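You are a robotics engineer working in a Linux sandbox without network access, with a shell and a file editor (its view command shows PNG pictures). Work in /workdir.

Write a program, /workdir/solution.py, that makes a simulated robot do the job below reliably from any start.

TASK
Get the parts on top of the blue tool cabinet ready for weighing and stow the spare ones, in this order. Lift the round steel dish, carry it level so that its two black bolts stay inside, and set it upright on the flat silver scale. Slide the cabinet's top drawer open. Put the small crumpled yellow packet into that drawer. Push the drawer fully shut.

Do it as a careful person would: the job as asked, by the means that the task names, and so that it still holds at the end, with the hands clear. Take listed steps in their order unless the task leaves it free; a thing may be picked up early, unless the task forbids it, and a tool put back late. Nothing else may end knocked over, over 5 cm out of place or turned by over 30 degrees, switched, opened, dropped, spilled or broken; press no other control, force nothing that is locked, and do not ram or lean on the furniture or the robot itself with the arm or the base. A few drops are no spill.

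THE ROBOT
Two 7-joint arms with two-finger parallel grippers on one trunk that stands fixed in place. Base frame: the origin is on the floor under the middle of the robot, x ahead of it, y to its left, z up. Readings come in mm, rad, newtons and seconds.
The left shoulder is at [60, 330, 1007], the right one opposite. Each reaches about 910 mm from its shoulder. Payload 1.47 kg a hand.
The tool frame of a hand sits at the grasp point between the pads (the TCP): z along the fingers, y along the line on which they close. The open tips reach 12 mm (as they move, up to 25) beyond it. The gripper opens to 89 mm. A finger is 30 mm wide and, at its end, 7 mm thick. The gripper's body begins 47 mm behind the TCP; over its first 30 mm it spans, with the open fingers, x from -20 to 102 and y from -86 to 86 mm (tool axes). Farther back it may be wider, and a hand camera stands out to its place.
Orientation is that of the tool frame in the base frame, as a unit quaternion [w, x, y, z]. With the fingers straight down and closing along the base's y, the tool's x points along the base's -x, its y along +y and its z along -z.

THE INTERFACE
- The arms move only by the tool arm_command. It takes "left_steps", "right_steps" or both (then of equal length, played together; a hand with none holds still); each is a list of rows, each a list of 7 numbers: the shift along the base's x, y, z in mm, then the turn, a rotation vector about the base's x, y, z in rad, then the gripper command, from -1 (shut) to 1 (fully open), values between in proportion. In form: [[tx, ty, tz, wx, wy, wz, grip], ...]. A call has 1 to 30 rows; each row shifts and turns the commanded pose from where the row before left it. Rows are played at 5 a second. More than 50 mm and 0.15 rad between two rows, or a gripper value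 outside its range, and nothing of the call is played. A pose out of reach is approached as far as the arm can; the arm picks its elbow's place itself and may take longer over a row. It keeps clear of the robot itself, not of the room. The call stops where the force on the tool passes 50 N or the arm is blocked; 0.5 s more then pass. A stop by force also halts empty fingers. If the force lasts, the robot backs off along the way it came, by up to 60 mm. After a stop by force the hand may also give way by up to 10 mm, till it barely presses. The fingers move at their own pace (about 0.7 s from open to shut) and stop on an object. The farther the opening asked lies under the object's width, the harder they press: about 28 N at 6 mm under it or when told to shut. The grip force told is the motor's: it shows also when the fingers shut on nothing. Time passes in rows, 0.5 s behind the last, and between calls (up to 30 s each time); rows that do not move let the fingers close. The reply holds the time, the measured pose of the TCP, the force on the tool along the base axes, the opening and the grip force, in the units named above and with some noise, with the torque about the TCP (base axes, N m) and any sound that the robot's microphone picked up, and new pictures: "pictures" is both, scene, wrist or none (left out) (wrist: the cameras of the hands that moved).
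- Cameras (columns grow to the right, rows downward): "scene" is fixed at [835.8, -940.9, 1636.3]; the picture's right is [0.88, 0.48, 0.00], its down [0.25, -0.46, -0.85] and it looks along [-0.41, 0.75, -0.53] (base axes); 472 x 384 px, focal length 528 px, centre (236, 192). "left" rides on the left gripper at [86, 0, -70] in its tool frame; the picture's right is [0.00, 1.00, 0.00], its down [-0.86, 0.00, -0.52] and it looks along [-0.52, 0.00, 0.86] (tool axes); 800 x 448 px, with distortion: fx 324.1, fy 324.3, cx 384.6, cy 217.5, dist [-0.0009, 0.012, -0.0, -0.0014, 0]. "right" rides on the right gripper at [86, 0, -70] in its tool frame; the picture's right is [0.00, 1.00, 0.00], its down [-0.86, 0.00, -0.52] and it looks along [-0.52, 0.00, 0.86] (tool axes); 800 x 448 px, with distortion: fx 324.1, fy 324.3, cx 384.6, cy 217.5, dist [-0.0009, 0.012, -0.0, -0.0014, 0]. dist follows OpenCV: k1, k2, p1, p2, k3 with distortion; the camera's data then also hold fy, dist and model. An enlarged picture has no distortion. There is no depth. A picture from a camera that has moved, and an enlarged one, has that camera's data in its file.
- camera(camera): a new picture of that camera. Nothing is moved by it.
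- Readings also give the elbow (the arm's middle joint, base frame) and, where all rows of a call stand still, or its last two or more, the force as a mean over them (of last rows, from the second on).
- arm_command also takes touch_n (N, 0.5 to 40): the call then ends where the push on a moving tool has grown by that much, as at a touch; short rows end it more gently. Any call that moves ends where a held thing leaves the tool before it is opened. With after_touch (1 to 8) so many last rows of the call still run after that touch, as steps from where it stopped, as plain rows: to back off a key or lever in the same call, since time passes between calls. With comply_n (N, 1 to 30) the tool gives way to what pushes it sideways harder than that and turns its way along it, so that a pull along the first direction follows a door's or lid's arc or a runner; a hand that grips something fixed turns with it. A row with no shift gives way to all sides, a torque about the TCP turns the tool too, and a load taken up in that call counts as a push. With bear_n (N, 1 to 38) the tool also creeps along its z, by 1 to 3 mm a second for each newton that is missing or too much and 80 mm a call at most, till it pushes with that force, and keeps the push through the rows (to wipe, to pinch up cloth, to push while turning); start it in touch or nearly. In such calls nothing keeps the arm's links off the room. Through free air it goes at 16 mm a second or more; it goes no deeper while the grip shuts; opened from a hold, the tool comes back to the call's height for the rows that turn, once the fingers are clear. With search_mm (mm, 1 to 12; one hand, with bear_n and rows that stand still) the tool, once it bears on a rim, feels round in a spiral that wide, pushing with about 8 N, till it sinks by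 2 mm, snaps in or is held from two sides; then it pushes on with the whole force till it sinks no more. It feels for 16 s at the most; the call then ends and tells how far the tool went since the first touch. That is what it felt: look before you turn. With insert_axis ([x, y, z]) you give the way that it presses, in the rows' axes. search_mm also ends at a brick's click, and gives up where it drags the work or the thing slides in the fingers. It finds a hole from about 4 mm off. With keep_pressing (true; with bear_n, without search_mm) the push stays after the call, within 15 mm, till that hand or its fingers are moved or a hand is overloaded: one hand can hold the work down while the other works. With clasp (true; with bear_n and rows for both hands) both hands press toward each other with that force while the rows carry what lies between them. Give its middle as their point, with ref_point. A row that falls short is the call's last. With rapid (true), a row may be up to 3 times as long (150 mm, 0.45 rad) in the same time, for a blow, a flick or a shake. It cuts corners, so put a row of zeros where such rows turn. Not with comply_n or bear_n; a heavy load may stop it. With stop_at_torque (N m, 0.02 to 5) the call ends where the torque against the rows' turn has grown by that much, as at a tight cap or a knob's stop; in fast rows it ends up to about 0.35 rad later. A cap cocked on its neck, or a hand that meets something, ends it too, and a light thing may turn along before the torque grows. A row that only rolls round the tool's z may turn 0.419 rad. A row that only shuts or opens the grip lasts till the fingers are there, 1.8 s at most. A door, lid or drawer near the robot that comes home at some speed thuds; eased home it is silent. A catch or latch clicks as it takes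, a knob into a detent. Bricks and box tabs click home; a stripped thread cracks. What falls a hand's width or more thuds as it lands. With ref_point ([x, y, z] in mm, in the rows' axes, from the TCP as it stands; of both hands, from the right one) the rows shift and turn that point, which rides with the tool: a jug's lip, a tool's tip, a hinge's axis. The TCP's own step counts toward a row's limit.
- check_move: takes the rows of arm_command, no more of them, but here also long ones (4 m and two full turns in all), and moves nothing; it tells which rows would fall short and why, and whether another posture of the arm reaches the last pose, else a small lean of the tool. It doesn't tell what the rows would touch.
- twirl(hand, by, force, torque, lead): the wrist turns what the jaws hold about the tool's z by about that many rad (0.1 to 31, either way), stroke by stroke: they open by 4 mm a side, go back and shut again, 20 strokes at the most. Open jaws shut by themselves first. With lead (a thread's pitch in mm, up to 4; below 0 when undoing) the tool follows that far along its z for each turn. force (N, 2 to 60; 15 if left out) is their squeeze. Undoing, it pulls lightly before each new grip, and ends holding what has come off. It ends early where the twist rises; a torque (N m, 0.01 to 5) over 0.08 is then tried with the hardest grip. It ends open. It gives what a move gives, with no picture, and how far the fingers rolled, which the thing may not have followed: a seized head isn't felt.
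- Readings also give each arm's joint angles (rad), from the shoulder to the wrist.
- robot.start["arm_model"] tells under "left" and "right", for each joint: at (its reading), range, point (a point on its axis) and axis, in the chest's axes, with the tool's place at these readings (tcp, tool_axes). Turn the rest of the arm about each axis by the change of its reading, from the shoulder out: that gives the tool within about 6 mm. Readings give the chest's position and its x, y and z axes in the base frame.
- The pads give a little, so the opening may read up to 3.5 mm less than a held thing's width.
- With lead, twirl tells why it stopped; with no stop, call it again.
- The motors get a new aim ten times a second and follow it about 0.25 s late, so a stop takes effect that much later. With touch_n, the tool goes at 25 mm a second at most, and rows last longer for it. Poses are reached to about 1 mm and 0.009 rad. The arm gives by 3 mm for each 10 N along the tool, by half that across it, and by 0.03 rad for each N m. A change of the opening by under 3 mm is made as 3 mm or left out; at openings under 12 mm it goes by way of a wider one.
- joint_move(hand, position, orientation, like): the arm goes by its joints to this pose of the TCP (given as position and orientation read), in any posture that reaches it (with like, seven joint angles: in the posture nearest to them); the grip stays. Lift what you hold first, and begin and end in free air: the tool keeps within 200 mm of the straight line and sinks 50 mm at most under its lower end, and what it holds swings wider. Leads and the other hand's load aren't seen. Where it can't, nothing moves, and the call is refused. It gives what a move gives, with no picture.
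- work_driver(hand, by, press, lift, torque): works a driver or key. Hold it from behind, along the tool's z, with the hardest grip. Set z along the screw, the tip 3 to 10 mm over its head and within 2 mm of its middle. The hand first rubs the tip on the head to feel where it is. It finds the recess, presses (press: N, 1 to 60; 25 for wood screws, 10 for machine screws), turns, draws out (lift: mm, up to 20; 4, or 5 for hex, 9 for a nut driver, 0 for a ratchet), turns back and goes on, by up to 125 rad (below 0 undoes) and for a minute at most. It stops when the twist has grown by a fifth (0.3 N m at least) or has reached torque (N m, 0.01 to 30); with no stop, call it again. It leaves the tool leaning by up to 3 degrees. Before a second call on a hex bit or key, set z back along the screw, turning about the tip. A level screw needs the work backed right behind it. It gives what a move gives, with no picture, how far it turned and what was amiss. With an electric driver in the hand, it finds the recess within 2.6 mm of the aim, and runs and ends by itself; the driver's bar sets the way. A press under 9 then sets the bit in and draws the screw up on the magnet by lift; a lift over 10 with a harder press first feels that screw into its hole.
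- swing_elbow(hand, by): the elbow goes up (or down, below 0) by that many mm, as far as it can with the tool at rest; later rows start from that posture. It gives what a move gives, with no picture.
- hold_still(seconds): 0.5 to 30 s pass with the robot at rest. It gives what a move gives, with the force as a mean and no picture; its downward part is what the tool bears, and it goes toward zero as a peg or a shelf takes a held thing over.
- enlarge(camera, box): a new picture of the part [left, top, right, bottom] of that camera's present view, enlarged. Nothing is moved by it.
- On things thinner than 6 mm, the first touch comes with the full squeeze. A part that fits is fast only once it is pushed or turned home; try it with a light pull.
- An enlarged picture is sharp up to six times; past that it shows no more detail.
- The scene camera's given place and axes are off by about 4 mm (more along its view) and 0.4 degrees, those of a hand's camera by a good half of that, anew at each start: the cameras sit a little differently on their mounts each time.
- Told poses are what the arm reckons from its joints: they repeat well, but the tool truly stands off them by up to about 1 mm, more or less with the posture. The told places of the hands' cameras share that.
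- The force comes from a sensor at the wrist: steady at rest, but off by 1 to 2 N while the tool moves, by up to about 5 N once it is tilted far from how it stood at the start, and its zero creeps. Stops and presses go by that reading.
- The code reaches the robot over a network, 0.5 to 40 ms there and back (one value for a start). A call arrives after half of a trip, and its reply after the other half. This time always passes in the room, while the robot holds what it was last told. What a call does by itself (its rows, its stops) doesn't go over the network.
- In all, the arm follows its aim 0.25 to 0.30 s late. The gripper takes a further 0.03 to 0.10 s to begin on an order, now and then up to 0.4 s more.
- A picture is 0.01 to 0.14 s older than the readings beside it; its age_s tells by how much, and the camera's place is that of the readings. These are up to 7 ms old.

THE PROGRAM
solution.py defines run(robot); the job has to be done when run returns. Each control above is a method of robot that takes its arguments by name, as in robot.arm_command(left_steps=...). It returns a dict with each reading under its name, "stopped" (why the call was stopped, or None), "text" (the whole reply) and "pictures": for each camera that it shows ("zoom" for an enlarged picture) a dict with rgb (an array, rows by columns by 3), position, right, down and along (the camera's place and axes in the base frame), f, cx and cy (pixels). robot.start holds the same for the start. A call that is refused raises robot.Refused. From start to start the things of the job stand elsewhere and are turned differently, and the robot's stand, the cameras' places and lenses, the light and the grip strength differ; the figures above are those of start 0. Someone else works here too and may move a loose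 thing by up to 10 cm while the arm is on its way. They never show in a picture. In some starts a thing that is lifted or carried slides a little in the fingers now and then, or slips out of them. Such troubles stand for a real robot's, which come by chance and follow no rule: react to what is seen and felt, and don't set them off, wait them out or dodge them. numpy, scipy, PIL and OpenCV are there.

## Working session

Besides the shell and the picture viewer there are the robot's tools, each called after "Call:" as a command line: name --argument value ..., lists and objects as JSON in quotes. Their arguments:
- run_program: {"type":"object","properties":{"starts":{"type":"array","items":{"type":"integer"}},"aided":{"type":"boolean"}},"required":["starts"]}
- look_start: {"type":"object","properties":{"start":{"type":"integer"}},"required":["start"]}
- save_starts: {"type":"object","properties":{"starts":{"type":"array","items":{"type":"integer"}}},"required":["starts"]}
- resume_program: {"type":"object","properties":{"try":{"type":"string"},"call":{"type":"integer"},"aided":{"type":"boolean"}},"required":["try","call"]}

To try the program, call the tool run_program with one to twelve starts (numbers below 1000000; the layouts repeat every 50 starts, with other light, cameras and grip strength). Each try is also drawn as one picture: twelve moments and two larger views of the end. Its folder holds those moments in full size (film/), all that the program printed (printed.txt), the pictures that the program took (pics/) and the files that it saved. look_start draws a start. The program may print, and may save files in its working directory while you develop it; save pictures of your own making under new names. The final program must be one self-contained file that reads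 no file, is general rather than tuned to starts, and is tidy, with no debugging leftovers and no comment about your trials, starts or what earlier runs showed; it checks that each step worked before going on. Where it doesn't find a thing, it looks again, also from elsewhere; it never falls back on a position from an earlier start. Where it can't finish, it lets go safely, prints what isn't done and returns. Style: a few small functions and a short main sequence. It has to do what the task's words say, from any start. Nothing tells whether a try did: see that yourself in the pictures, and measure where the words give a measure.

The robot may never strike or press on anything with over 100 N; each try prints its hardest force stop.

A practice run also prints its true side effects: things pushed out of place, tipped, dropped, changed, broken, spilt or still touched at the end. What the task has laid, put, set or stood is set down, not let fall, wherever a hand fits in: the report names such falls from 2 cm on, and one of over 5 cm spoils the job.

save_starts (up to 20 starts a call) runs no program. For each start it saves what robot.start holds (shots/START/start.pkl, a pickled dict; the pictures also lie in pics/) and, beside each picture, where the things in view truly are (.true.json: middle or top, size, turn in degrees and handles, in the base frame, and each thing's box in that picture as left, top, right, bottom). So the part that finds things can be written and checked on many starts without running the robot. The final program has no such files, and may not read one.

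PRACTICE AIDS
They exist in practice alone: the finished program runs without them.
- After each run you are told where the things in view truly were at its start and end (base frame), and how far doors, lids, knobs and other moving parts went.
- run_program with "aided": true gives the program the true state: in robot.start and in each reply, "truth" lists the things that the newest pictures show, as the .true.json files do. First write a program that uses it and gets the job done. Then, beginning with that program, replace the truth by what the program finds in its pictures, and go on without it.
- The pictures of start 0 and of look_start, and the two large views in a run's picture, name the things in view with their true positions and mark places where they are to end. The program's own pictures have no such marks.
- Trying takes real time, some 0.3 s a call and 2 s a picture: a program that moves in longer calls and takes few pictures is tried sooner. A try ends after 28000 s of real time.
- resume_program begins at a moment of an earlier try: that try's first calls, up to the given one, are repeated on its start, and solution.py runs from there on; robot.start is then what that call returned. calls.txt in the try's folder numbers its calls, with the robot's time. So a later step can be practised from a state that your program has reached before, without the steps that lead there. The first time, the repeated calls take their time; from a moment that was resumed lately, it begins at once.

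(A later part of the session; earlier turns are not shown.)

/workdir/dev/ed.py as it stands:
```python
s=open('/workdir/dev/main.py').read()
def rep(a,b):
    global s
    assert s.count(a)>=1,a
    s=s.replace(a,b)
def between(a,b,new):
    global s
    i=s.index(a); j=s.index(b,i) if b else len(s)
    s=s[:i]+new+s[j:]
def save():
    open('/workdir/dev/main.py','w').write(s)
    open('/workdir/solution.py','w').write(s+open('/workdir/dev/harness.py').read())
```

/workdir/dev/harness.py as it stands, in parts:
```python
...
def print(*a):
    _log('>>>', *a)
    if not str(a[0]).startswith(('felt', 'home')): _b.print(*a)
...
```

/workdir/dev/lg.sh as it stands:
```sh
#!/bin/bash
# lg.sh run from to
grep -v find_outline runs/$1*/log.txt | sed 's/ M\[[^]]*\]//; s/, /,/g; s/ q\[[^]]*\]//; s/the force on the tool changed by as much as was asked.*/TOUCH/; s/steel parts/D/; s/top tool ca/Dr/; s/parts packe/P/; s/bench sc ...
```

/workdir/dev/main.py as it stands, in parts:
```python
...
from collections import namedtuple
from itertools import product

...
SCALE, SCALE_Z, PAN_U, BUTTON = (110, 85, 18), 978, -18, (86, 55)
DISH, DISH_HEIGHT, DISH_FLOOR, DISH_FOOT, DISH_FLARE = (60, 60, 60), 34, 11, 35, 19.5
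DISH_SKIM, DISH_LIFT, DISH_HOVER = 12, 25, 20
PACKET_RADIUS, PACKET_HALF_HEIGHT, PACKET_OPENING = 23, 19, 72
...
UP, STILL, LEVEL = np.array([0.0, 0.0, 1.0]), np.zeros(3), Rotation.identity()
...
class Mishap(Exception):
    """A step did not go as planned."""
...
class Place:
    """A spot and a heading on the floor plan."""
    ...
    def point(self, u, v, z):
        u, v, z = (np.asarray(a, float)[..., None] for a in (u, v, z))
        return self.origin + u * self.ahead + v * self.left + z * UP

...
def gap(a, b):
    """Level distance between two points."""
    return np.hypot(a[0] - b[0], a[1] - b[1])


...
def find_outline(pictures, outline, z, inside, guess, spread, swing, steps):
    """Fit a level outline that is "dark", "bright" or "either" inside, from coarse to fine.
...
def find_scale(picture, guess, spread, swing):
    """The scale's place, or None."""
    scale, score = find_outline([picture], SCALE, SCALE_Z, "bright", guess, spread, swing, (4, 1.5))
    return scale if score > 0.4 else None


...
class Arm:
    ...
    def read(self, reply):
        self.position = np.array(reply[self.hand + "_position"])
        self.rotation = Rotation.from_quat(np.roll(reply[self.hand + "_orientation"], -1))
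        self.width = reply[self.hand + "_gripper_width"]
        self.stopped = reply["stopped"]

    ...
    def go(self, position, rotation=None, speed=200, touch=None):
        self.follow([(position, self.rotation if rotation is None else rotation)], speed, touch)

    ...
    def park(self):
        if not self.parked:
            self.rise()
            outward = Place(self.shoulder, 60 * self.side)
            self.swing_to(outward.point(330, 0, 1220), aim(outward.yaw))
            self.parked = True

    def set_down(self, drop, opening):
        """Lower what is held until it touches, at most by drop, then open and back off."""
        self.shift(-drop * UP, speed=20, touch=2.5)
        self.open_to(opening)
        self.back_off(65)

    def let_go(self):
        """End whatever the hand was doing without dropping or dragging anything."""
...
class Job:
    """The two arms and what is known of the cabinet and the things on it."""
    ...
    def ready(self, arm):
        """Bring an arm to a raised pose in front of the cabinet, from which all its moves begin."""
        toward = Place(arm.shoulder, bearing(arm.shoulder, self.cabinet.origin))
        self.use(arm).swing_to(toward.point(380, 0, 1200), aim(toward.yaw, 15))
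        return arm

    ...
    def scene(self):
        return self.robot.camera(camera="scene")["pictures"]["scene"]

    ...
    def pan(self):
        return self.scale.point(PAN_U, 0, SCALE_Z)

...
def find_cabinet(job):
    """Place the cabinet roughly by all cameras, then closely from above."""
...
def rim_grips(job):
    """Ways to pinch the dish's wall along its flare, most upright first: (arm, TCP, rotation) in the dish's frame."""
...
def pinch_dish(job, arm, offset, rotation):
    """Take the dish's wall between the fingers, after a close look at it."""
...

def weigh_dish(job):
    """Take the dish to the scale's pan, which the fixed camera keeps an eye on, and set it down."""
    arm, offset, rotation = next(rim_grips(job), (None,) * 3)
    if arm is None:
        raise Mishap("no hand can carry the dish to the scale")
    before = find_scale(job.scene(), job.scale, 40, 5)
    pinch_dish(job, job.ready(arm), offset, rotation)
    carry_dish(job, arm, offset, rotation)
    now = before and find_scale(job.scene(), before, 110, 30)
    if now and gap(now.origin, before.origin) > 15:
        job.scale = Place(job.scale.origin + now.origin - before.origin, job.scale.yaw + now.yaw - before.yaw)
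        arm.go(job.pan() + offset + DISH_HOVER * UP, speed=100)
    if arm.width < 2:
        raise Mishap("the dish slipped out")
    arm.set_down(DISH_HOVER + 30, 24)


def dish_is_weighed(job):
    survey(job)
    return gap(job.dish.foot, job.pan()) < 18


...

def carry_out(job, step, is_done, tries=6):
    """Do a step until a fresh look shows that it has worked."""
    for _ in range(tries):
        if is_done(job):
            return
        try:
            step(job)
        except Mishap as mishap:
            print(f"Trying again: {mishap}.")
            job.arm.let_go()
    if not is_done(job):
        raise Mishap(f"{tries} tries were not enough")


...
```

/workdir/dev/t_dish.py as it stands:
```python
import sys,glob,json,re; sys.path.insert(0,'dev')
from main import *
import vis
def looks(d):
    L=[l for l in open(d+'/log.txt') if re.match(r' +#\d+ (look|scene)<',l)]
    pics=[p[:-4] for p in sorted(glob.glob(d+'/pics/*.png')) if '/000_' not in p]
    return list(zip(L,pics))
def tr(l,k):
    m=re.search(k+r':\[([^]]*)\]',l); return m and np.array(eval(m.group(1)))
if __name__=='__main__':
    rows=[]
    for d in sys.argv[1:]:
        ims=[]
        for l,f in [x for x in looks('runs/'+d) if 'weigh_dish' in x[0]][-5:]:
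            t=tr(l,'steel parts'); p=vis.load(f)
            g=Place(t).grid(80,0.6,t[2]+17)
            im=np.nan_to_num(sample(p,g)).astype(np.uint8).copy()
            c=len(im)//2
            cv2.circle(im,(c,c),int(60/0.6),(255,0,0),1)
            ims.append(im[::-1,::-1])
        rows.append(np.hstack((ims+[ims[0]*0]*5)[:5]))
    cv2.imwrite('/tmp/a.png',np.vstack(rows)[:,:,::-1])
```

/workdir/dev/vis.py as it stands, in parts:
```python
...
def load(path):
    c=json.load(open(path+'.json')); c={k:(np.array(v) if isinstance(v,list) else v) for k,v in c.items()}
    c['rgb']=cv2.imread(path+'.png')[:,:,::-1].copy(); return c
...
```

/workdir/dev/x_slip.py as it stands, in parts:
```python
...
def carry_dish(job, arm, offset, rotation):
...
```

```bash
cd /workdir; cat > dev/t_scale.py <<'E'
import sys,time; sys.path.insert(0,'/workdir/dev')
from t_dish import *
rng=np.random.default_rng(0)
still,moved=[],[]
for d in sorted(glob.glob('/workdir/runs/01[1268]*')):
    L=looks(d); S=[x for x in L if 'scene<weigh' in x[0]]
    for (l0,f0),(l1,f1) in zip(S,S[1:]):
        t=tr(l1,'steel parts'); s=tr(l1,'bench scale')
        if t is None or s is None or t[2]<1003 or gap(s,tr(l0,'bench scale'))>3: continue
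        p0,p1=vis.load(f0),vis.load(f1)
        if p0['rgb'].shape[0]!=384 or p1['rgb'].shape[0]!=384: continue
        yaw=float(re.search(r'find_scale Place\(.*\],(\S+)\)',open(d+'/log.txt').read()).group(1))
        b=find_scale(p0,Place(s,yaw),40,5)
        if b is None: print(d,'no before'); continue
        def test(b):
            now,sc=find_outline([p1],SCALE,SCALE_Z,'bright',b,110,30,(4,1.5))
            _,old=find_outline([p1],SCALE,SCALE_Z,'bright',b,3,1,(1.5,))
            return round(gap(now.origin,b.origin)),round(sc,2),round(old,2)
        still.append(test(b))
        a=rng.uniform(0,360); moved.append(test(Place(Place(b.origin,a).point(rng.uniform(35,100),0,0),b.yaw)))
print('still',sorted(still)[::-1]); print('moved',sorted(moved,key=lambda m:-m[2]/m[1])[:12])
E
python3 dev/t_scale.py
```

```text
still [(120, 0.29, 0.34), (27, 0.51, 0.65), (4, 0.75, 0.75), (4, 0.7, 0.7), (3, 0.69, 0.69), (2, 0.77, 0.77), (2, 0.65, 0.65), (2, 0.62, 0.62), (2, 0.49, 0.49), (1, 0.76, 0.76), (1, 0.74, 0.74), (1, 0.71, 0.71), (1, 0.68, 0.68), (1, 0.6, 0.59), (0, 0.78, 0.78), (0, 0.76, 0.76), (0, 0.75, 0.75), (0, 0.73, 0.73), (0, 0.66, 0.66), (0, 0.64, 0.64), (0, 0.58, 0.58), (0, 0.56, 0.56), (0, 0.53, 0.53), (0, 0.44, 0.44)]
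moved [(99, 0.56, 0.29), (49, 0.32, 0.04), (101, 0.51, 0.05), (59, 0.59, 0.05), (63, 0.45, 0.03), (78, 0.67, 0.04), (35, 0.74, 0.04), (55, 0.49, 0.0), (47, 0.76, -0.01), (77, 0.75, -0.02), (75, 0.7, -0.02), (94, 0.68, -0.02)]
```

```bash
cd /workdir/dev; python3 - <<'E'
from ed import *
between('def weigh_dish(','def dish_is_weighed(','''def follow_scale(job, before):
    """Whether the scale has been moved since the fixed camera saw it there; if so, note its new place."""
    picture = job.scene()
    now = find_scale(picture, before, 4, 0) or find_scale(picture, before, 110, 30)
    moved = now is not None and gap(now.origin, before.origin) > 20
    if moved:
        job.scale = Place(job.scale.origin + now.origin - before.origin, job.scale.yaw + now.yaw - before.yaw)
    return moved


def weigh_dish(job):
    """Take the dish to the scale's pan and set it down there."""
    arm, offset, rotation = next(rim_grips(job), (None,) * 3)
    if arm is None:
        raise Mishap("no hand can carry the dish to the scale")
    before = find_scale(job.scene(), job.scale, 40, 5)
    pinch_dish(job, job.ready(arm), offset, rotation)
    carry_dish(job, arm, offset, rotation)
    if before and follow_scale(job, before):
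        arm.go(job.pan() + offset + DISH_HOVER * UP, speed=100)
    if arm.width < 2:
        raise Mishap("the dish slipped out")
    arm.set_down(DISH_HOVER + 30, 24)


''')
between('def carry_out(',None,'''def carry_out(job, step, is_done, tries=8):
    """Do a step until a fresh look shows that it has worked."""
    for _ in range(tries):
        if is_done(job):
            return
        try:
            step(job)
        except (Mishap, job.robot.Refused) as mishap:
            print(f"Looking again: {mishap}.")
            job.arm.let_go()
    if not is_done(job):
        raise Mishap(f"{tries} tries were not enough")


def run(robot):
    job = Job(robot)
    to_do = [("set the dish on the scale", weigh_dish, dish_is_weighed),
             ("open the drawer", open_drawer, drawer_is_open),
             ("put the packet in the drawer", stow_packet, packet_is_stowed),
             ("shut the drawer", shut_drawer, drawer_is_shut),
             ("see that the dish is still on the scale", weigh_dish, dish_is_weighed)]
    try:
        find_cabinet(job)
        while to_do:
            carry_out(job, *to_do[0][1:])
            del to_do[0]
        print("Done." if len(job.bolts) > 1.5 * BOLT_AREA else "Not done: a bolt seems to be missing from the dish.")
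    except (Mishap, robot.Refused) as mishap:
        print(f"Not done, as {mishap}: {'; '.join(name for name, *_ in to_do)}.")
        with suppress(robot.Refused):
            job.arm.let_go()
    for arm in job.arms:
        with suppress(Mishap, robot.Refused):
            arm.park()
''')
rep('from itertools import product','from contextlib import suppress\nfrom itertools import product')
rep('DISH_SKIM, DISH_LIFT, DISH_HOVER = 12, 25, 20','DISH_SKIM, DISH_LIFT, DISH_HOVER, BOLT_AREA = 12, 25, 20, 440')
save()
E
cat > sm.py <<'E'
import sys,glob,re,numpy as np
for d in sorted(glob.glob('/workdir/runs/'+sys.argv[1]+'*'),key=lambda d:int(d.split('start')[1])):
    t=open(d+'/log.txt').read(); L=t.split('\n')
    g=lambda p:re.findall(p,t)
    w=[re.search(r' w([\d.]+)',l).group(1) for l in L if re.match(r' +#\d+ (open_to<stow_packet|set_down<stow)',l)]
    wd=[re.search(r' w([\d.]+)',l).group(1) for l in L if re.match(r' +#\d+ (open_to<pinch|set_down<weigh)',l)]
    print(d.split('start')[1],'felt',[round(float(x)) for x in g(r'>>> felt (\S+)')],'home',*g(r'>>> home (\S+)'),'drawer',*[x[:-3] for x in g(r'= find_drawer (\S+)')],'| wD',*[x for x in wd if float(x)<20],'| wP',*[x for x in w if float(x)<68],'| bolts',*g(r'find_bolts n=(\d+)')[::2],'| P',*[x.replace(' ','').replace('.0','') for x in g(r'parts packe:(\[[^]]*\]\S*)')[-1:]],'refused'*len(g('refused')))
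E
```

```text
(no output)
```

Call:
run_program --starts '[22,23,24,25,29,31,32,37,38,39,59,34]' --aided true

```text
start 22: the program ran to its end; ended at 243 s after 131 calls; force stops 0; side effects: none; picture: runs/019_start22/film.png
truly, at the start (base frame, mm): steel parts dish middle [715.0, -130.0, 977.0], turned 90.0 degrees; bench scale pan top [677.0, 80.0, 978.0], turned 90.0 degrees; top tool cabinet drawer middle [719.0, -50.0, 872.0], slid to 0.0 (shut 0.0, open 375.0); parts packet middle [650.0, 205.0, 979.0], turned 97.0 degrees; black bolt middle [704.0, -142.0, 978.0], turned 92.0 degrees; black bolt middle [715.0, -117.0, 978.0], turned 92.0 degrees
truly, at the end (base frame, mm): steel parts dish middle [677.0, 80.0, 995.0], turned 91.0 degrees; bench scale pan top [677.0, 80.0, 978.0], turned 90.0 degrees; top tool cabinet drawer middle [420.0, -50.0, 872.0], slid to 299.3 (shut 0.0, open 375.0); parts packet middle [707.0, 198.0, 979.0], turned 98.0 degrees; top tool cabinet drawer inside top [510.0, -50.0, 852.0], turned -90.0 degrees
truly, parts that move: top tool cabinet drawer slides from 0 (shut) to 375 (open) mm: 0 at the start, 0 to 299.3 on the way, 299.3 at the end; second tool cabinet drawer slides from 0 (shut) to 375 (open) mm: 0 at the start, 0 to 0 on the way, 0 at the end; bench scale tare button slides from 0 (shut) to 2 (open) mm: -0 at the start, -0 to -0 on the way, -0 at the end; third tool cabinet drawer slides from 0 (shut) to 375 (open) mm: 0 at the start, 0 to 0 on the way, 0 at the end; fourth tool cabinet drawer slides from 0 (shut) to 375 (open) mm: 0 at the start, 0 to 0 on the way, 0 at the end
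again: the left hand did not arrive (out of reach).
#90 ['rise', 'let_go'] left hand out of reach, approached as far as the arm can: row 1 (row 1: the arm is stretched; short by 20.0 mm and 0.0 rad)
#91 ['rise', 'park'] left hand out of reach, approached as far as the arm can: row 1 (row 1: the arm is stretched; short by 18.0 mm and 0.0 rad)
#98 ['go', 'stow_packet'] left hand out of reach, approached as far as the arm can: row 10 (row 10: the arm is stretched; short by 9.0 mm and 0.017 rad)
Looking again: the left hand did not arrive (out of reach).
#99 ['rise', 'let_go'] left hand out of reach, approached as far as the arm can: row 1 (row 1: the arm is stretched; short by 10.0 mm and 0.0 rad)
#100 ['rise', 'park'] left hand out of reach, approached as far as the arm can: row 1 (row 1: the arm is stretched; short by 20.0 mm and 0.0 rad)
#107 ['go', 'stow_packet'] left hand out of reach, approached as far as the arm can: row 10 (row 10: the arm is stretched; short by 9.0 mm and 0.017 rad)
Looking again: the left hand did not arrive (out of reach).
#108 ['rise', 'let_go'] left hand out of reach, approached as far as the arm can: row 1 (row 1: the arm is stretched; short by 18.0 mm and 0.0 rad)
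#109 ['rise', 'park'] left hand out of reach, approached as far as the arm can: row 1 (row 1: the arm is stretched; short by 24.0 mm and 0.0 rad)
#116 ['go', 'stow_packet'] left hand out of reach, approached as far as the arm can: row 10 (row 10: the arm is stretched; short by 9.0 mm and 0.017 rad)
Looking again: the left hand did not arrive (out of reach).
#117 ['rise', 'let_go'] left hand out of reach, approached as far as the arm can: row 1 (row 1: the arm is stretched; short by 30.0 mm and 0.0 rad)
#118 ['rise', 'park'] left hand out of reach, approached as far as the arm can: row 1 (row 1: the arm is stretched; short by 24.0 mm and 0.0 rad)
#125 ['go', 'stow_packet'] left hand out of reach, approached as far as the arm can: row 10 (row 10: the arm is stretched; short by 9.0 mm and 0.017 rad)
Looking again: the left hand did not arrive (out of reach).
#126 ['rise', 'let_go'] left hand out of reach, approached as far as the arm can: row 1 (row 1: the arm is stretched; short by 16.0 mm and 0.0 rad)
#127 ['rise', 'park'] left hand out of reach, approached as far as the arm can: row 1 (row 1: the arm is stretched; short by 24.0 mm and 0.0 rad)
Not done, as 8 tries were not enough: put the packet in the drawer; shut the drawer; see that the dish is still on the scale.

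start 23: the program ran to its end; ended at 168 s after 91 calls; force stops 0; side effects: none; picture: runs/019_start23/film.png
truly, at the start (base frame, mm): steel parts dish middle [772.0, -130.0, 977.0], turned 90.0 degrees; bench scale pan top [734.0, 80.0, 978.0], turned 90.0 degrees; top tool cabinet drawer middle [719.0, -50.0, 872.0], slid to 0.0 (shut 0.0, open 375.0); parts packet middle [682.0, 252.0, 979.0], turned -33.0 degrees
truly, at the end (base frame, mm): steel parts dish middle [731.0, 81.0, 995.0], turned 89.0 degrees; bench scale pan top [734.0, 80.0, 978.0], turned 90.0 degrees; top tool cabinet drawer middle [719.0, -50.0, 872.0], slid to 0.0 (shut 0.0, open 375.0); parts packet middle [672.0, 133.0, 871.0], turned -4.0 degrees
truly, parts that move: top tool cabinet drawer slides from 0 (shut) to 375 (open) mm: 0 at the start, 0 to 298.9 on the way, 0 at the end; second tool cabinet drawer slides from 0 (shut) to 375 (open) mm: 0 at the start, 0 to 0 on the way, 0 at the end; bench scale tare button slides from 0 (shut) to 2 (open) mm: -0 at the start, -0 to -0 on the way, -0 at the end; third tool cabinet drawer slides from 0 (shut) to 375 (open) mm: 0 at the start, 0 to 0 on the way, 0 at the end; fourth tool cabinet drawer slides from 0 (shut) to 375 (open) mm: 0 at the start, 0 to 0 on the way, 0 at the end
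Done.

start 24: the program ran to its end; ended at 168 s after 91 calls; force stops 0; side effects: none; picture: runs/019_start24/film.png
truly, at the start (base frame, mm): steel parts dish middle [668.0, -130.0, 977.0], turned 90.0 degrees; bench scale pan top [630.0, 80.0, 978.0], turned 90.0 degrees; top tool cabinet drawer middle [669.0, -50.0, 872.0], slid to 0.0 (shut 0.0, open 375.0); parts packet middle [602.0, 251.0, 979.0], turned -123.0 degrees; black bolt middle [657.0, -142.0, 978.0], turned 92.0 degrees; black bolt middle [668.0, -117.0, 978.0], turned 92.0 degrees
truly, at the end (base frame, mm): steel parts dish middle [627.0, 78.0, 995.0], turned 92.0 degrees; bench scale pan top [630.0, 80.0, 978.0], turned 90.0 degrees; top tool cabinet drawer middle [669.0, -50.0, 872.0], slid to 0.0 (shut 0.0, open 375.0); parts packet middle [622.0, 125.0, 871.0], turned -91.0 degrees
truly, parts that move: top tool cabinet drawer slides from 0 (shut) to 375 (open) mm: 0 at the start, 0 to 298.9 on the way, 0 at the end; second tool cabinet drawer slides from 0 (shut) to 375 (open) mm: 0 at the start, 0 to 0 on the way, 0 at the end; bench scale tare button slides from 0 (shut) to 2 (open) mm: -0 at the start, -0 to -0 on the way, -0 at the end; third tool cabinet drawer slides from 0 (shut) to 375 (open) mm: 0 at the start, 0 to 0 on the way, 0 at the end; fourth tool cabinet drawer slides from 0 (shut) to 375 (open) mm: 0 at the start, 0 to 0 on the way, 0 at the end
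Done.

start 25: the program ran to its end; ended at 169 s after 91 calls; force stops 0; side effects: none; picture: runs/019_start25/film.png
truly, at the start (base frame, mm): steel parts dish middle [666.0, -130.0, 977.0], turned 90.0 degrees; bench scale pan top [628.0, 80.0, 978.0], turned 90.0 degrees; top tool cabinet drawer middle [669.0, -50.0, 872.0], slid to 0.0 (shut 0.0, open 375.0); parts packet middle [645.0, 231.0, 979.0], turned -145.0 degrees; bench scale middle [646.0, 80.0, 969.0], turned 90.0 degrees; black bolt middle [655.0, -141.0, 978.0], turned 92.0 degrees; black bolt middle [666.0, -117.0, 978.0], turned 92.0 degrees; bench scale tare button middle [732.0, 135.0, 979.0], slid to -0.0 (shut 0.0, open 2.0)
truly, at the end (base frame, mm): steel parts dish middle [622.0, 80.0, 995.0], turned 90.0 degrees; bench scale pan top [628.0, 80.0, 978.0], turned 90.0 degrees; top tool cabinet drawer middle [669.0, -50.0, 872.0], slid to 0.0 (shut 0.0, open 375.0); parts packet middle [634.0, 121.0, 871.0], turned -144.0 degrees
truly, parts that move: top tool cabinet drawer slides from 0 (shut) to 375 (open) mm: 0 at the start, 0 to 299.5 on the way, 0 at the end; bench scale tare button slides from 0 (shut) to 2 (open) mm: -0 at the start, -0 to -0 on the way, -0 at the end; second tool cabinet drawer slides from 0 (shut) to 375 (open) mm: 0 at the start, 0 to 0 on the way, 0 at the end; third tool cabinet drawer slides from 0 (shut) to 375 (open) mm: 0 at the start, 0 to 0 on the way, 0 at the end; fourth tool cabinet drawer slides from 0 (shut) to 375 (open) mm: 0 at the start, 0 to 0 on the way, 0 at the end
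Done.

start 29: the program ran to its end; ended at 169 s after 91 calls; force stops 0; side effects: none; picture: runs/019_start29/film.png
truly, at the start (base frame, mm): steel parts dish middle [732.0, -130.0, 977.0], turned 90.0 degrees; bench scale pan top [694.0, 80.0, 978.0], turned 90.0 degrees; top tool cabinet drawer middle [669.0, -50.0, 872.0], slid to 0.0 (shut 0.0, open 375.0); parts packet middle [817.0, 237.0, 979.0], turned -119.0 degrees; bench scale middle [712.0, 80.0, 969.0], turned 90.0 degrees
truly, at the end (base frame, mm): steel parts dish middle [692.0, 82.0, 995.0], turned 91.0 degrees; bench scale pan top [694.0, 80.0, 978.0], turned 90.0 degrees; top tool cabinet drawer middle [669.0, -50.0, 872.0], slid to 0.0 (shut 0.0, open 375.0); parts packet middle [706.0, -186.0, 871.0], turned -134.0 degrees
truly, parts that move: top tool cabinet drawer slides from 0 (shut) to 375 (open) mm: 0 at the start, 0 to 298.4 on the way, 0 at the end; second tool cabinet drawer slides from 0 (shut) to 375 (open) mm: 0 at the start, 0 to 0 on the way, 0 at the end; bench scale tare button slides from 0 (shut) to 2 (open) mm: -0 at the start, -0 to -0 on the way, -0 at the end; third tool cabinet drawer slides from 0 (shut) to 375 (open) mm: 0 at the start, 0 to 0 on the way, 0 at the end; fourth tool cabinet drawer slides from 0 (shut) to 375 (open) mm: 0 at the start, 0 to 0 on the way, 0 at the end
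Done.

start 31: the program ran to its end; ended at 199 s after 104 calls; force stops 0; side effects: none; picture: runs/019_start31/film.png
truly, at the start (base frame, mm): steel parts dish middle [700.0, -108.0, 977.0], turned 90.0 degrees; bench scale pan top [662.0, 102.0, 978.0], turned 90.0 degrees; top tool cabinet drawer middle [669.0, -50.0, 872.0], slid to 0.0 (shut 0.0, open 375.0); parts packet middle [734.0, 254.0, 979.0], turned -73.0 degrees; black bolt middle [689.0, -119.0, 978.0], turned 92.0 degrees; bench scale middle [680.0, 102.0, 969.0], turned 90.0 degrees; black bolt middle [700.0, -95.0, 978.0], turned 92.0 degrees
truly, at the end (base frame, mm): steel parts dish middle [663.0, 102.0, 995.0], turned 91.0 degrees; bench scale pan top [662.0, 102.0, 978.0], turned 90.0 degrees; top tool cabinet drawer middle [669.0, -50.0, 872.0], slid to 0.0 (shut 0.0, open 375.0); parts packet middle [694.0, -184.0, 871.0], turned -92.0 degrees
truly, parts that move: top tool cabinet drawer slides from 0 (shut) to 375 (open) mm: 0 at the start, 0 to 298.4 on the way, 0 at the end; second tool cabinet drawer slides from 0 (shut) to 375 (open) mm: 0 at the start, 0 to 0 on the way, 0 at the end; bench scale tare button slides from 0 (shut) to 2 (open) mm: -0 at the start, -0 to -0 on the way, -0 at the end; third tool cabinet drawer slides from 0 (shut) to 375 (open) mm: 0 at the start, 0 to 0 on the way, 0 at the end; fourth tool cabinet drawer slides from 0 (shut) to 375 (open) mm: 0 at the start, 0 to 0 on the way, 0 at the end
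Looking again: the fingers missed the packet.
Done.

start 32: the program ran to its end; ended at 167 s after 91 calls; force stops 0; side effects: none; picture: runs/019_start32/film.png
truly, at the start (base frame, mm): steel parts dish middle [725.0, -180.0, 977.0], turned 90.0 degrees; bench scale pan top [687.0, 30.0, 978.0], turned 90.0 degrees; top tool cabinet drawer middle [669.0, -100.0, 872.0], slid to 0.0 (shut 0.0, open 375.0); parts packet middle [579.0, 194.0, 979.0], turned 97.0 degrees; black bolt middle [714.0, -191.0, 978.0], turned 92.0 degrees; black bolt middle [725.0, -167.0, 978.0], turned 92.0 degrees
truly, at the end (base frame, mm): steel parts dish middle [688.0, 28.0, 995.0], turned 90.0 degrees; bench scale pan top [687.0, 30.0, 978.0], turned 90.0 degrees; top tool cabinet drawer middle [669.0, -100.0, 872.0], slid to -0.0 (shut 0.0, open 375.0); parts packet middle [629.0, 108.0, 871.0], turned 79.0 degrees
truly, parts that move: top tool cabinet drawer slides from 0 (shut) to 375 (open) mm: 0 at the start, 0 to 298.6 on the way, -0 at the end; second tool cabinet drawer slides from 0 (shut) to 375 (open) mm: 0 at the start, 0 to 0 on the way, 0 at the end; bench scale tare button slides from 0 (shut) to 2 (open) mm: -0 at the start, -0 to -0 on the way, -0 at the end; third tool cabinet drawer slides from 0 (shut) to 375 (open) mm: 0 at the start, 0 to 0 on the way, 0 at the end; fourth tool cabinet drawer slides from 0 (shut) to 375 (open) mm: 0 at the start, 0 to 0 on the way, 0 at the end
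Done.

start 37: the program ran to its end; ended at 175 s after 92 calls; force stops 0; side effects: none; picture: runs/019_start37/film.png
truly, at the start (base frame, mm): steel parts dish middle [720.0, -130.0, 977.0], turned 90.0 degrees; bench scale pan top [682.0, 80.0, 978.0], turned 90.0 degrees; top tool cabinet drawer middle [669.0, -50.0, 872.0], slid to 0.0 (shut 0.0, open 375.0); parts packet middle [858.0, 222.0, 979.0], turned -89.0 degrees; black bolt middle [709.0, -142.0, 978.0], turned 92.0 degrees; bench scale middle [700.0, 80.0, 969.0], turned 90.0 degrees; black bolt middle [720.0, -117.0, 978.0], turned 92.0 degrees
truly, at the end (base frame, mm): steel parts dish middle [679.0, 80.0, 995.0], turned 91.0 degrees; bench scale pan top [682.0, 80.0, 978.0], turned 90.0 degrees; top tool cabinet drawer middle [669.0, -50.0, 872.0], slid to -0.0 (shut 0.0, open 375.0); parts packet middle [704.0, -195.0, 871.0], turned -98.0 degrees
truly, parts that move: top tool cabinet drawer slides from 0 (shut) to 375 (open) mm: 0 at the start, 0 to 299.4 on the way, -0 at the end; second tool cabinet drawer slides from 0 (shut) to 375 (open) mm: 0 at the start, 0 to 0 on the way, 0 at the end; bench scale tare button slides from 0 (shut) to 2 (open) mm: -0 at the start, -0 to -0 on the way, -0 at the end; third tool cabinet drawer slides from 0 (shut) to 375 (open) mm: 0 at the start, 0 to 0 on the way, 0 at the end; fourth tool cabinet drawer slides from 0 (shut) to 375 (open) mm: 0 at the start, 0 to 0 on the way, 0 at the end
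joint_move refused
Done.

start 38: the program ran to its end; ended at 184 s after 93 calls; force stops 0; side effects: none; picture: runs/019_start38/film.png
truly, at the start (base frame, mm): steel parts dish middle [739.0, -80.0, 977.0], turned 90.0 degrees; bench scale pan top [701.0, 130.0, 978.0], turned 90.0 degrees; top tool cabinet drawer middle [669.0, 0.0, 872.0], slid to 0.0 (shut 0.0, open 375.0); parts packet middle [660.0, 305.0, 979.0], turned -125.0 degrees; black bolt middle [728.0, -91.0, 978.0], turned 92.0 degrees; black bolt middle [739.0, -67.0, 978.0], turned 92.0 degrees
truly, at the end (base frame, mm): steel parts dish middle [702.0, 130.0, 995.0], turned 92.0 degrees; bench scale pan top [701.0, 130.0, 978.0], turned 90.0 degrees; top tool cabinet drawer middle [669.0, 0.0, 872.0], slid to 0.0 (shut 0.0, open 375.0); parts packet middle [631.0, 175.0, 871.0], turned -83.0 degrees
truly, parts that move: top tool cabinet drawer slides from 0 (shut) to 375 (open) mm: 0 at the start, 0 to 299.3 on the way, 0 at the end; bench scale tare button slides from 0 (shut) to 2 (open) mm: -0 at the start, -0 to -0 on the way, -0 at the end; second tool cabinet drawer slides from 0 (shut) to 375 (open) mm: 0 at the start, 0 to 0 on the way, 0 at the end; third tool cabinet drawer slides from 0 (shut) to 375 (open) mm: 0 at the start, 0 to 0 on the way, 0 at the end; fourth tool cabinet drawer slides from 0 (shut) to 375 (open) mm: 0 at the start, 0 to 0 on the way, 0 at the end
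Done.

start 39: the program ran to its end; ended at 170 s after 91 calls; force stops 0; side effects: none; picture: runs/019_start39/film.png
truly, at the start (base frame, mm): steel parts dish middle [662.0, -130.0, 977.0], turned 90.0 degrees; bench scale pan top [627.0, 80.0, 978.0], turned 90.0 degrees; top tool cabinet drawer middle [669.0, -50.0, 872.0], slid to 0.0 (shut 0.0, open 375.0); parts packet middle [730.0, 217.0, 979.0], turned -129.0 degrees; bench scale middle [645.0, 80.0, 969.0], turned 90.0 degrees; black bolt middle [651.0, -142.0, 978.0], turned 92.0 degrees; black bolt middle [662.0, -117.0, 978.0], turned 92.0 degrees; bench scale tare button middle [731.0, 135.0, 979.0], slid to -0.0 (shut 0.0, open 2.0)
truly, at the end (base frame, mm): steel parts dish middle [627.0, 81.0, 995.0], turned 92.0 degrees; bench scale pan top [627.0, 80.0, 978.0], turned 90.0 degrees; top tool cabinet drawer middle [669.0, -50.0, 872.0], slid to -0.0 (shut 0.0, open 375.0); parts packet middle [630.0, 126.0, 871.0], turned -127.0 degrees
truly, parts that move: top tool cabinet drawer slides from 0 (shut) to 375 (open) mm: 0 at the start, 0 to 299 on the way, -0 at the end; bench scale tare button slides from 0 (shut) to 2 (open) mm: -0 at the start, -0 to -0 on the way, -0 at the end; second tool cabinet drawer slides from 0 (shut) to 375 (open) mm: 0 at the start, 0 to 0 on the way, 0 at the end; third tool cabinet drawer slides from 0 (shut) to 375 (open) mm: 0 at the start, 0 to 0 on the way, 0 at the end; fourth tool cabinet drawer slides from 0 (shut) to 375 (open) mm: 0 at the start, 0 to 0 on the way, 0 at the end
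Done.

start 59: the program ran to its end; ended at 171 s after 91 calls; force stops 0; side effects: none; picture: runs/019_start59/film.png
truly, at the start (base frame, mm): steel parts dish middle [731.0, -80.0, 977.0], turned 90.0 degrees; bench scale pan top [693.0, 130.0, 978.0], turned 90.0 degrees; top tool cabinet drawer middle [669.0, 0.0, 872.0], slid to 0.0 (shut 0.0, open 375.0); parts packet middle [734.0, 274.0, 979.0], turned -47.0 degrees; black bolt middle [720.0, -92.0, 978.0], turned 92.0 degrees; black bolt middle [731.0, -67.0, 978.0], turned 92.0 degrees; bench scale middle [711.0, 130.0, 969.0], turned 90.0 degrees
truly, at the end (base frame, mm): steel parts dish middle [695.0, 133.0, 995.0], turned 89.0 degrees; bench scale pan top [693.0, 130.0, 978.0], turned 90.0 degrees; top tool cabinet drawer middle [669.0, 0.0, 872.0], slid to 0.0 (shut 0.0, open 375.0)
truly, parts that move: top tool cabinet drawer slides from 0 (shut) to 375 (open) mm: 0 at the start, 0 to 298.4 on the way, 0 at the end; bench scale tare button slides from 0 (shut) to 2 (open) mm: -0 at the start, -0 to -0 on the way, -0 at the end; second tool cabinet drawer slides from 0 (shut) to 375 (open) mm: 0 at the start, 0 to 0 on the way, 0 at the end; third tool cabinet drawer slides from 0 (shut) to 375 (open) mm: 0 at the start, 0 to 0 on the way, 0 at the end; fourth tool cabinet drawer slides from 0 (shut) to 375 (open) mm: 0 at the start, 0 to 0 on the way, 0 at the end
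Done.

start 34: the program ran to its end; ended at 168 s after 91 calls; force stops 0; side effects: none; picture: runs/019_start34/film.png
truly, at the start (base frame, mm): steel parts dish middle [787.0, -180.0, 977.0], turned 90.0 degrees; bench scale pan top [749.0, 30.0, 978.0], turned 90.0 degrees; top tool cabinet drawer middle [719.0, -100.0, 872.0], slid to 0.0 (shut 0.0, open 375.0); parts packet middle [810.0, 167.0, 979.0], turned -52.0 degrees
truly, at the end (base frame, mm): steel parts dish middle [747.0, 30.0, 995.0], turned 90.0 degrees; bench scale pan top [749.0, 30.0, 978.0], turned 90.0 degrees; top tool cabinet drawer middle [719.0, -100.0, 872.0], slid to 0.0 (shut 0.0, open 375.0); parts packet middle [676.0, 77.0, 871.0], turned -2.0 degrees
truly, parts that move: top tool cabinet drawer slides from 0 (shut) to 375 (open) mm: 0 at the start, 0 to 299 on the way, 0 at the end; second tool cabinet drawer slides from 0 (shut) to 375 (open) mm: 0 at the start, 0 to 0 on the way, 0 at the end; bench scale tare button slides from 0 (shut) to 2 (open) mm: -0 at the start, -0 to -0 on the way, -0 at the end; third tool cabinet drawer slides from 0 (shut) to 375 (open) mm: 0 at the start, 0 to 0 on the way, 0 at the end; fourth tool cabinet drawer slides from 0 (shut) to 375 (open) mm: 0 at the start, 0 to 0 on the way, 0 at the end
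Done.
```

```bash
cd /workdir; python3 dev/sm.py 019; grep -v find_outline runs/019_start22/log.txt | sed 's/ M\[[^]]*\]//; s/, /,/g' | awk '/^ *#/{n=substr($1,2)+0} n>=55&&n<=76' | cut -c1-250; dev/lg.sh 019_start31 58 72 150
```

```text
22 felt [-1] home drawer 0 165 301 | wD 5.7 5.7 | wP | bolts 843 921 893 889 887 908 | P [707,198,979] 
23 felt [-1] home 0.8 drawer 2 166 301 301 2 | wD 5.2 5.2 | wP 45.5 45.5 | bolts 905 915 915 | P [672,133,871] 
24 felt [4] home 1.7 drawer -2 162 298 298 -2 | wD 5.5 5.5 | wP 39.6 39.6 | bolts 780 796 795 | P [622,125,871] 
25 felt [7] home 1.6 drawer -3 162 297 297 -3 | wD 5.2 5.2 | wP 45.2 45.2 | bolts 873 888 913 | P [634,121,871] 
29 felt [1] home 1.5 drawer -1 163 297 297 -1 | wD 5.6 5.6 | wP 35.2 35.2 | bolts 795 848 842 | P [706,-186,871] 
31 felt [-5] home 1.3 drawer 4 167 300 299 4 | wD 5.2 5.2 | wP 0.0 35.2 35.2 | bolts 825 881 890 | P [694,-184,871] 
32 felt [-3] home 1.7 drawer 0 161 294 294 0 | wD 5.6 5.6 | wP 32.4 32.0 | bolts 819 823 847 | P [629,108,871] 
34 felt [2] home 1.1 drawer 0 163 298 299 0 | wD 5.7 5.7 | wP 42.8 41.2 | bolts 832 871 868 | P [676,77,871] 
37 felt [2] home 1.4 drawer -1 164 299 298 -1 | wD 5.5 5.5 | wP 34.8 34.8 | bolts 816 836 847 | P [704,-195,871] refused
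38 felt [3] home 2.1 drawer -3 160 295 296 -3 | wD 5.2 5.2 | wP 41.4 41.4 | bolts 871 938 937 | P [631,175,871] 
39 felt [1] home 0.9 drawer -1 163 297 297 -2 | wD 5.5 5.5 | wP 35.1 35.1 | bolts 791 839 846 | P [630,126,871] 
59 felt [-3] home 1.0 drawer 2 167 301 300 3 | wD 4.7 4.3 | wP 42.5 42.5 | bolts 867 916 933 | P [611,107,871] 
   #55 open_to<view<measure_drawer r t97.5 [503.1,-50.4,1300.2] F[0.0,-0.1,-0.2] w88.8 q[0.5,-0.0,0.2,1.3,-0.3,1.5,0.7]
   #56 look<view<measure_drawer steel parts:[677.0,80.0,995.0] top tool ca:299.3 parts packe:[650.0,205.0,979.0] bench scale:[695.0,80.0,969.0]
     = find_drawer 301.00
     = find_tools n=1322
   #57 swing_to<view<survey r t99.0 [502.9,-50.9,1299.7] F[0.0,0.3,-0.1] w88.8 q[-0.1,-0.3,0.7,1.7,-0.3,1.0,0.7]
   #58 look<view<survey steel parts:[677.0,80.0,995.0] top tool ca:299.3 parts packe:[650.0,205.0,979.0] bench scale:[695.0,80.0,969.0]
     = find_scale Place([693.8  79. ],-0.22)
     = find_dish [681.8  82.5 969. ]/0
     = find_dish [677.3  79.5 978. ]/0
     = find_dish [677.3  79.5 978. ]/0
     = find_bolts n=921
     = find_packet [648.4 203.9 979. ]
   #59 swing_to<park<use r t102.9 [225.2,-615.5,1220.1] F[-0.3,-0.3,-0.1] w88.8 q[-1.1,-0.4,0.0,1.7,0.0,1.8,-0.0]
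   #60 swing_to<ready<stow_packet l t105.4 [360.1,97.8,1200.3] F[0.4,0.3,-0.1] w45.1 q[0.3,-0.5,0.2,1.9,0.1,1.5,-0.1]
     = packet_grip ([648.4 203.9 991. ],z[-0. -0. -1.] x[ 0.47 -0.88  0.  ])
     = packet_berth ([368.4 125.2 883. ],z[-0. -0. -1.] x[ 0.83 -0.55  0.  ])
     = low_route ([ 648.4  203.9 1023. ],[ 610.5  189.3 1023. ],[ 553.7  189.5 1023. ],[ 368.4  125.2 1023. ])
   #61 open_to<stow_packet l t107.1 [360.4,98.3,1200.2] F[0.4,0.2,0.3] w72.1 q[0.3,-0.5,0.2,1.9,0.1,1.5,-0.1]
   #62 go<stow_packet l t109.7 [648.8,203.4,1060.0] F[0.7,0.1,-0.4] w72.1 q[0.2,0.5,0.0,1.1,-0.0,1.5,-0.9]
   #63 look<stow_packet steel parts:[677.0,80.0,995.0] top tool ca:299.3 parts packe:[707.0,198.0,979.0] bench scale:[695.0,80.0,969.0]
     = find_packet [707.2 198.7 979. ]
>>> Looking again: the packet is no longer where it was.
   #64 rise<let_go l t111.1 [647.4,203.4,1140.4] F[0.1,0.6,-0.1] w72.1 q[0.2,0.7,0.0,0.5,-0.0,1.9,-0.9]
   #65 swing_to<park<use l t114.1 [225.9,616.2,1220.1] F[0.1,0.7,0.4] w72.1 q[-1.1,-0.4,0.0,1.7,0.0,1.8,-0.0]
   #66 swing_to<view<survey r t115.9 [503.4,-50.0,1300.0] F[0.1,0.0,-0.7] w88.8 q[-0.1,-0.3,0.7,1.7,-0.3,1.0,0.7]
   #67 look<view<survey steel parts:[677.0,80.0,995.0] top tool ca:299.3 parts packe:[707.0,198.0,979.0] bench scale:[695.0,80.0,969.0]
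     = find_scale Place([693.8  79. ],-0.22)
     = find_dish [681.8  82.5 969. ]/0
     = find_dish [677.3  81.  978. ]/0
     = find_dish [677.3  81.  978. ]/0
     = find_bolts n=896
     = find_packet [704.6 198.3 979. ]
   #68 swing_to<park<use r t118.8 [224.8,-615.6,1220.3] F[0.1,-0.1,0.5] w88.8 q[-1.1,-0.4,0.0,1.7,0.0,1.8,-0.0]
   #69 swing_to<ready<stow_packet l t121.2 [361.3,97.5,1200.3] F[-0.2,0.6,0.5] w72.1 q[0.3,-0.5,0.2,1.9,0.1,1.5,-0.1]
     = packet_grip ([704.6 198.3 991. ],z[-0. -0. -1.] x[ 0.32 -0.95  0.  ])
     = packet_berth ([368.4 125.2 883. ],z[-0. -0. -1.] x[ 0.83 -0.55 -0.  ])
     = low_route ([ 704.6  198.3 1023. ],[ 644.2  189.2 1023. ],[ 553.7  189.5 1023. ],[ 368.4  125.2 1023. ])
   #70 open_to<stow_packet l t123.5 [360.8,97.8,1200.3] F[0.7,-0.1,0.1] w72.1 q[0.3,-0.5,0.2,1.9,0.1,1.5,-0.1]
   #71 go<stow_packet l t126.2 [698.0,195.5,1065.3] F[-0.2,0.2,0.7] w72.4 q[0.2,0.9,0.0,0.4,-0.0,1.8,-1.0] !! left hand out of reach,approached as far as the arm can: row 10 (row 10: the arm is stretched; short by 7.0 mm and 0.017 rad)
>>> Looking again: the left hand did not arrive (out of reach).
   #72 rise<let_go l t127.1 [693.5,197.3,1072.2] F[0.1,0.4,-0.4] w72.4 q[0.2,0.9,0.0,0.4,-0.0,1.9,-1.0] !! left hand out of reach,approached as far as the arm can: row 1 (row 1: the arm is stretched; short by 30.0 mm and 0.0 rad)
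   #73 rise<park<use l t127.9 [688.5,198.6,1081.0] F[0.4,0.0,0.0] w72.1 q[0.2,0.9,0.0,0.4,-0.0,1.8,-1.0] !! left hand out of reach,approached as far as the arm can: row 1 (row 1: the arm is stretched; short by 24.0 mm and 0.0 rad)
   #74 swing_to<park<use l t130.9 [225.7,616.1,1219.7] F[0.1,0.1,0.2] w72.1 q[-1.1,-0.4,0.0,1.7,0.0,1.8,-0.0]
   #75 swing_to<view<survey r t133.5 [503.0,-50.6,1298.9] F[0.0,0.1,0.1] w88.8 q[-0.1,-0.3,0.7,1.7,-0.3,1.0,0.7]
   #76 look<view<survey steel parts:[677.0,80.0,995.0] top tool ca:299.3 parts packe:[707.0,198.0,979.0] bench scale:[695.0,80.0,969.0]
     = find_scale Place([693.8  79. ],-0.22)
     = find_dish [681.8  82.5 969. ]/0
     = find_dish [678.8  79.5 978. ]/0
     = find_dish [678.8  79.5 978. ]/0
     = find_bolts n=893
     = find_packet [705.1 197.4 979. ]
#58 look<view<survey D:[663.0,102.0,995.0] Dr:298.4 P:[734.0,254.0,979.0] S:[680.0,102.0,969.0]
= find_scale Place([675.9  99.5],-0.43)
= find_dish [663.9 103.  969. ]/0
= find_dish [659.4  98.5 978. ]/0
= find_dish [659.4  98.5 978. ]/0
= find_bolts n=881
= find_packet [725.6 246.3 979. ]
#59 swing_to<park<use r t103.1 [227.1,-615.0,1219.9] F[0.1,0.0,0.0] w88.8
#60 swing_to<ready<stow_packet l t105.4 [349.4,83.6,1200.3] F[0.1,-0.1,0.3] w45.2
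= packet_grip ([723.5 248.6 994. ],z[ 0.18 -0.19 -0.97] x[ 0.44 -0.86  0.25])
= packet_berth ([302.8  96.9 886. ],z[ 0.26 -0.02 -0.97] x[ 0.96 -0.06  0.26])
= low_route ([ 723.5  248.6 1026. ],[ 635.9  214.  1026. ],[ 504.8  215.  1026. ],[ 302.8   96.9 1026. ])
#61 open_to<stow_packet l t107.2 [349.9,84.1,1200.3] F[0.0,-0.1,0.1] w72.0
#62 go<stow_packet l t110.3 [711.0,263.1,1061.1] F[-0.1,-0.2,0.2] w72.0
#63 look<stow_packet D:[663.0,102.0,995.0] Dr:298.4 P:[734.0,254.0,979.0] S:[680.0,102.0,969.0]
= find_packet [733.  248.6 979. ]
#64 go<stow_packet l t111.5 [720.9,257.9,1037.8] F[0.1,0.0,0.1] w72.0
#65 go<stow_packet l t114.1 [728.7,251.0,993.9] F[-0.1,-0.2,0.0] w72.0
#66 open_to<stow_packet l t115.5 [728.7,251.0,994.1] F[0.0,-0.1,0.1] w0.0
>>> Looking again: the fingers missed the packet.
#67 back_off<let_go l t116.7 [720.7,259.6,1037.2] F[0.1,-0.2,0.1] w0.0
#68 rise<let_go l t118.2 [688.3,262.4,1140.2] F[0.2,-0.2,0.1] w0.0
#69 swing_to<park<use l t121.0 [226.2,615.3,1220.0] F[-0.1,0.0,0.3] w0.0
#70 swing_to<view<survey r t123.7 [453.6,-44.9,1300.2] F[0.3,0.3,-0.5] w88.8
#71 look<view<survey D:[663.0,102.0,995.0] Dr:298.4 P:[809.0,237.0,979.0] S:[680.0,102.0,969.0]
= find_scale Place([675.9  99.5],-0.43)
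= find_dish [657.9  99.  969. ]/0
= find_dish [651.9  96.  978. ]/0
= find_dish [651.9  96.  978. ]/0
= find_bolts n=956
= find_packet [800.6 230.2 979. ]
#72 swing_to<park<use r t127.4 [227.1,-615.4,1220.2] F[-0.1,0.0,0.1] w88.8
```

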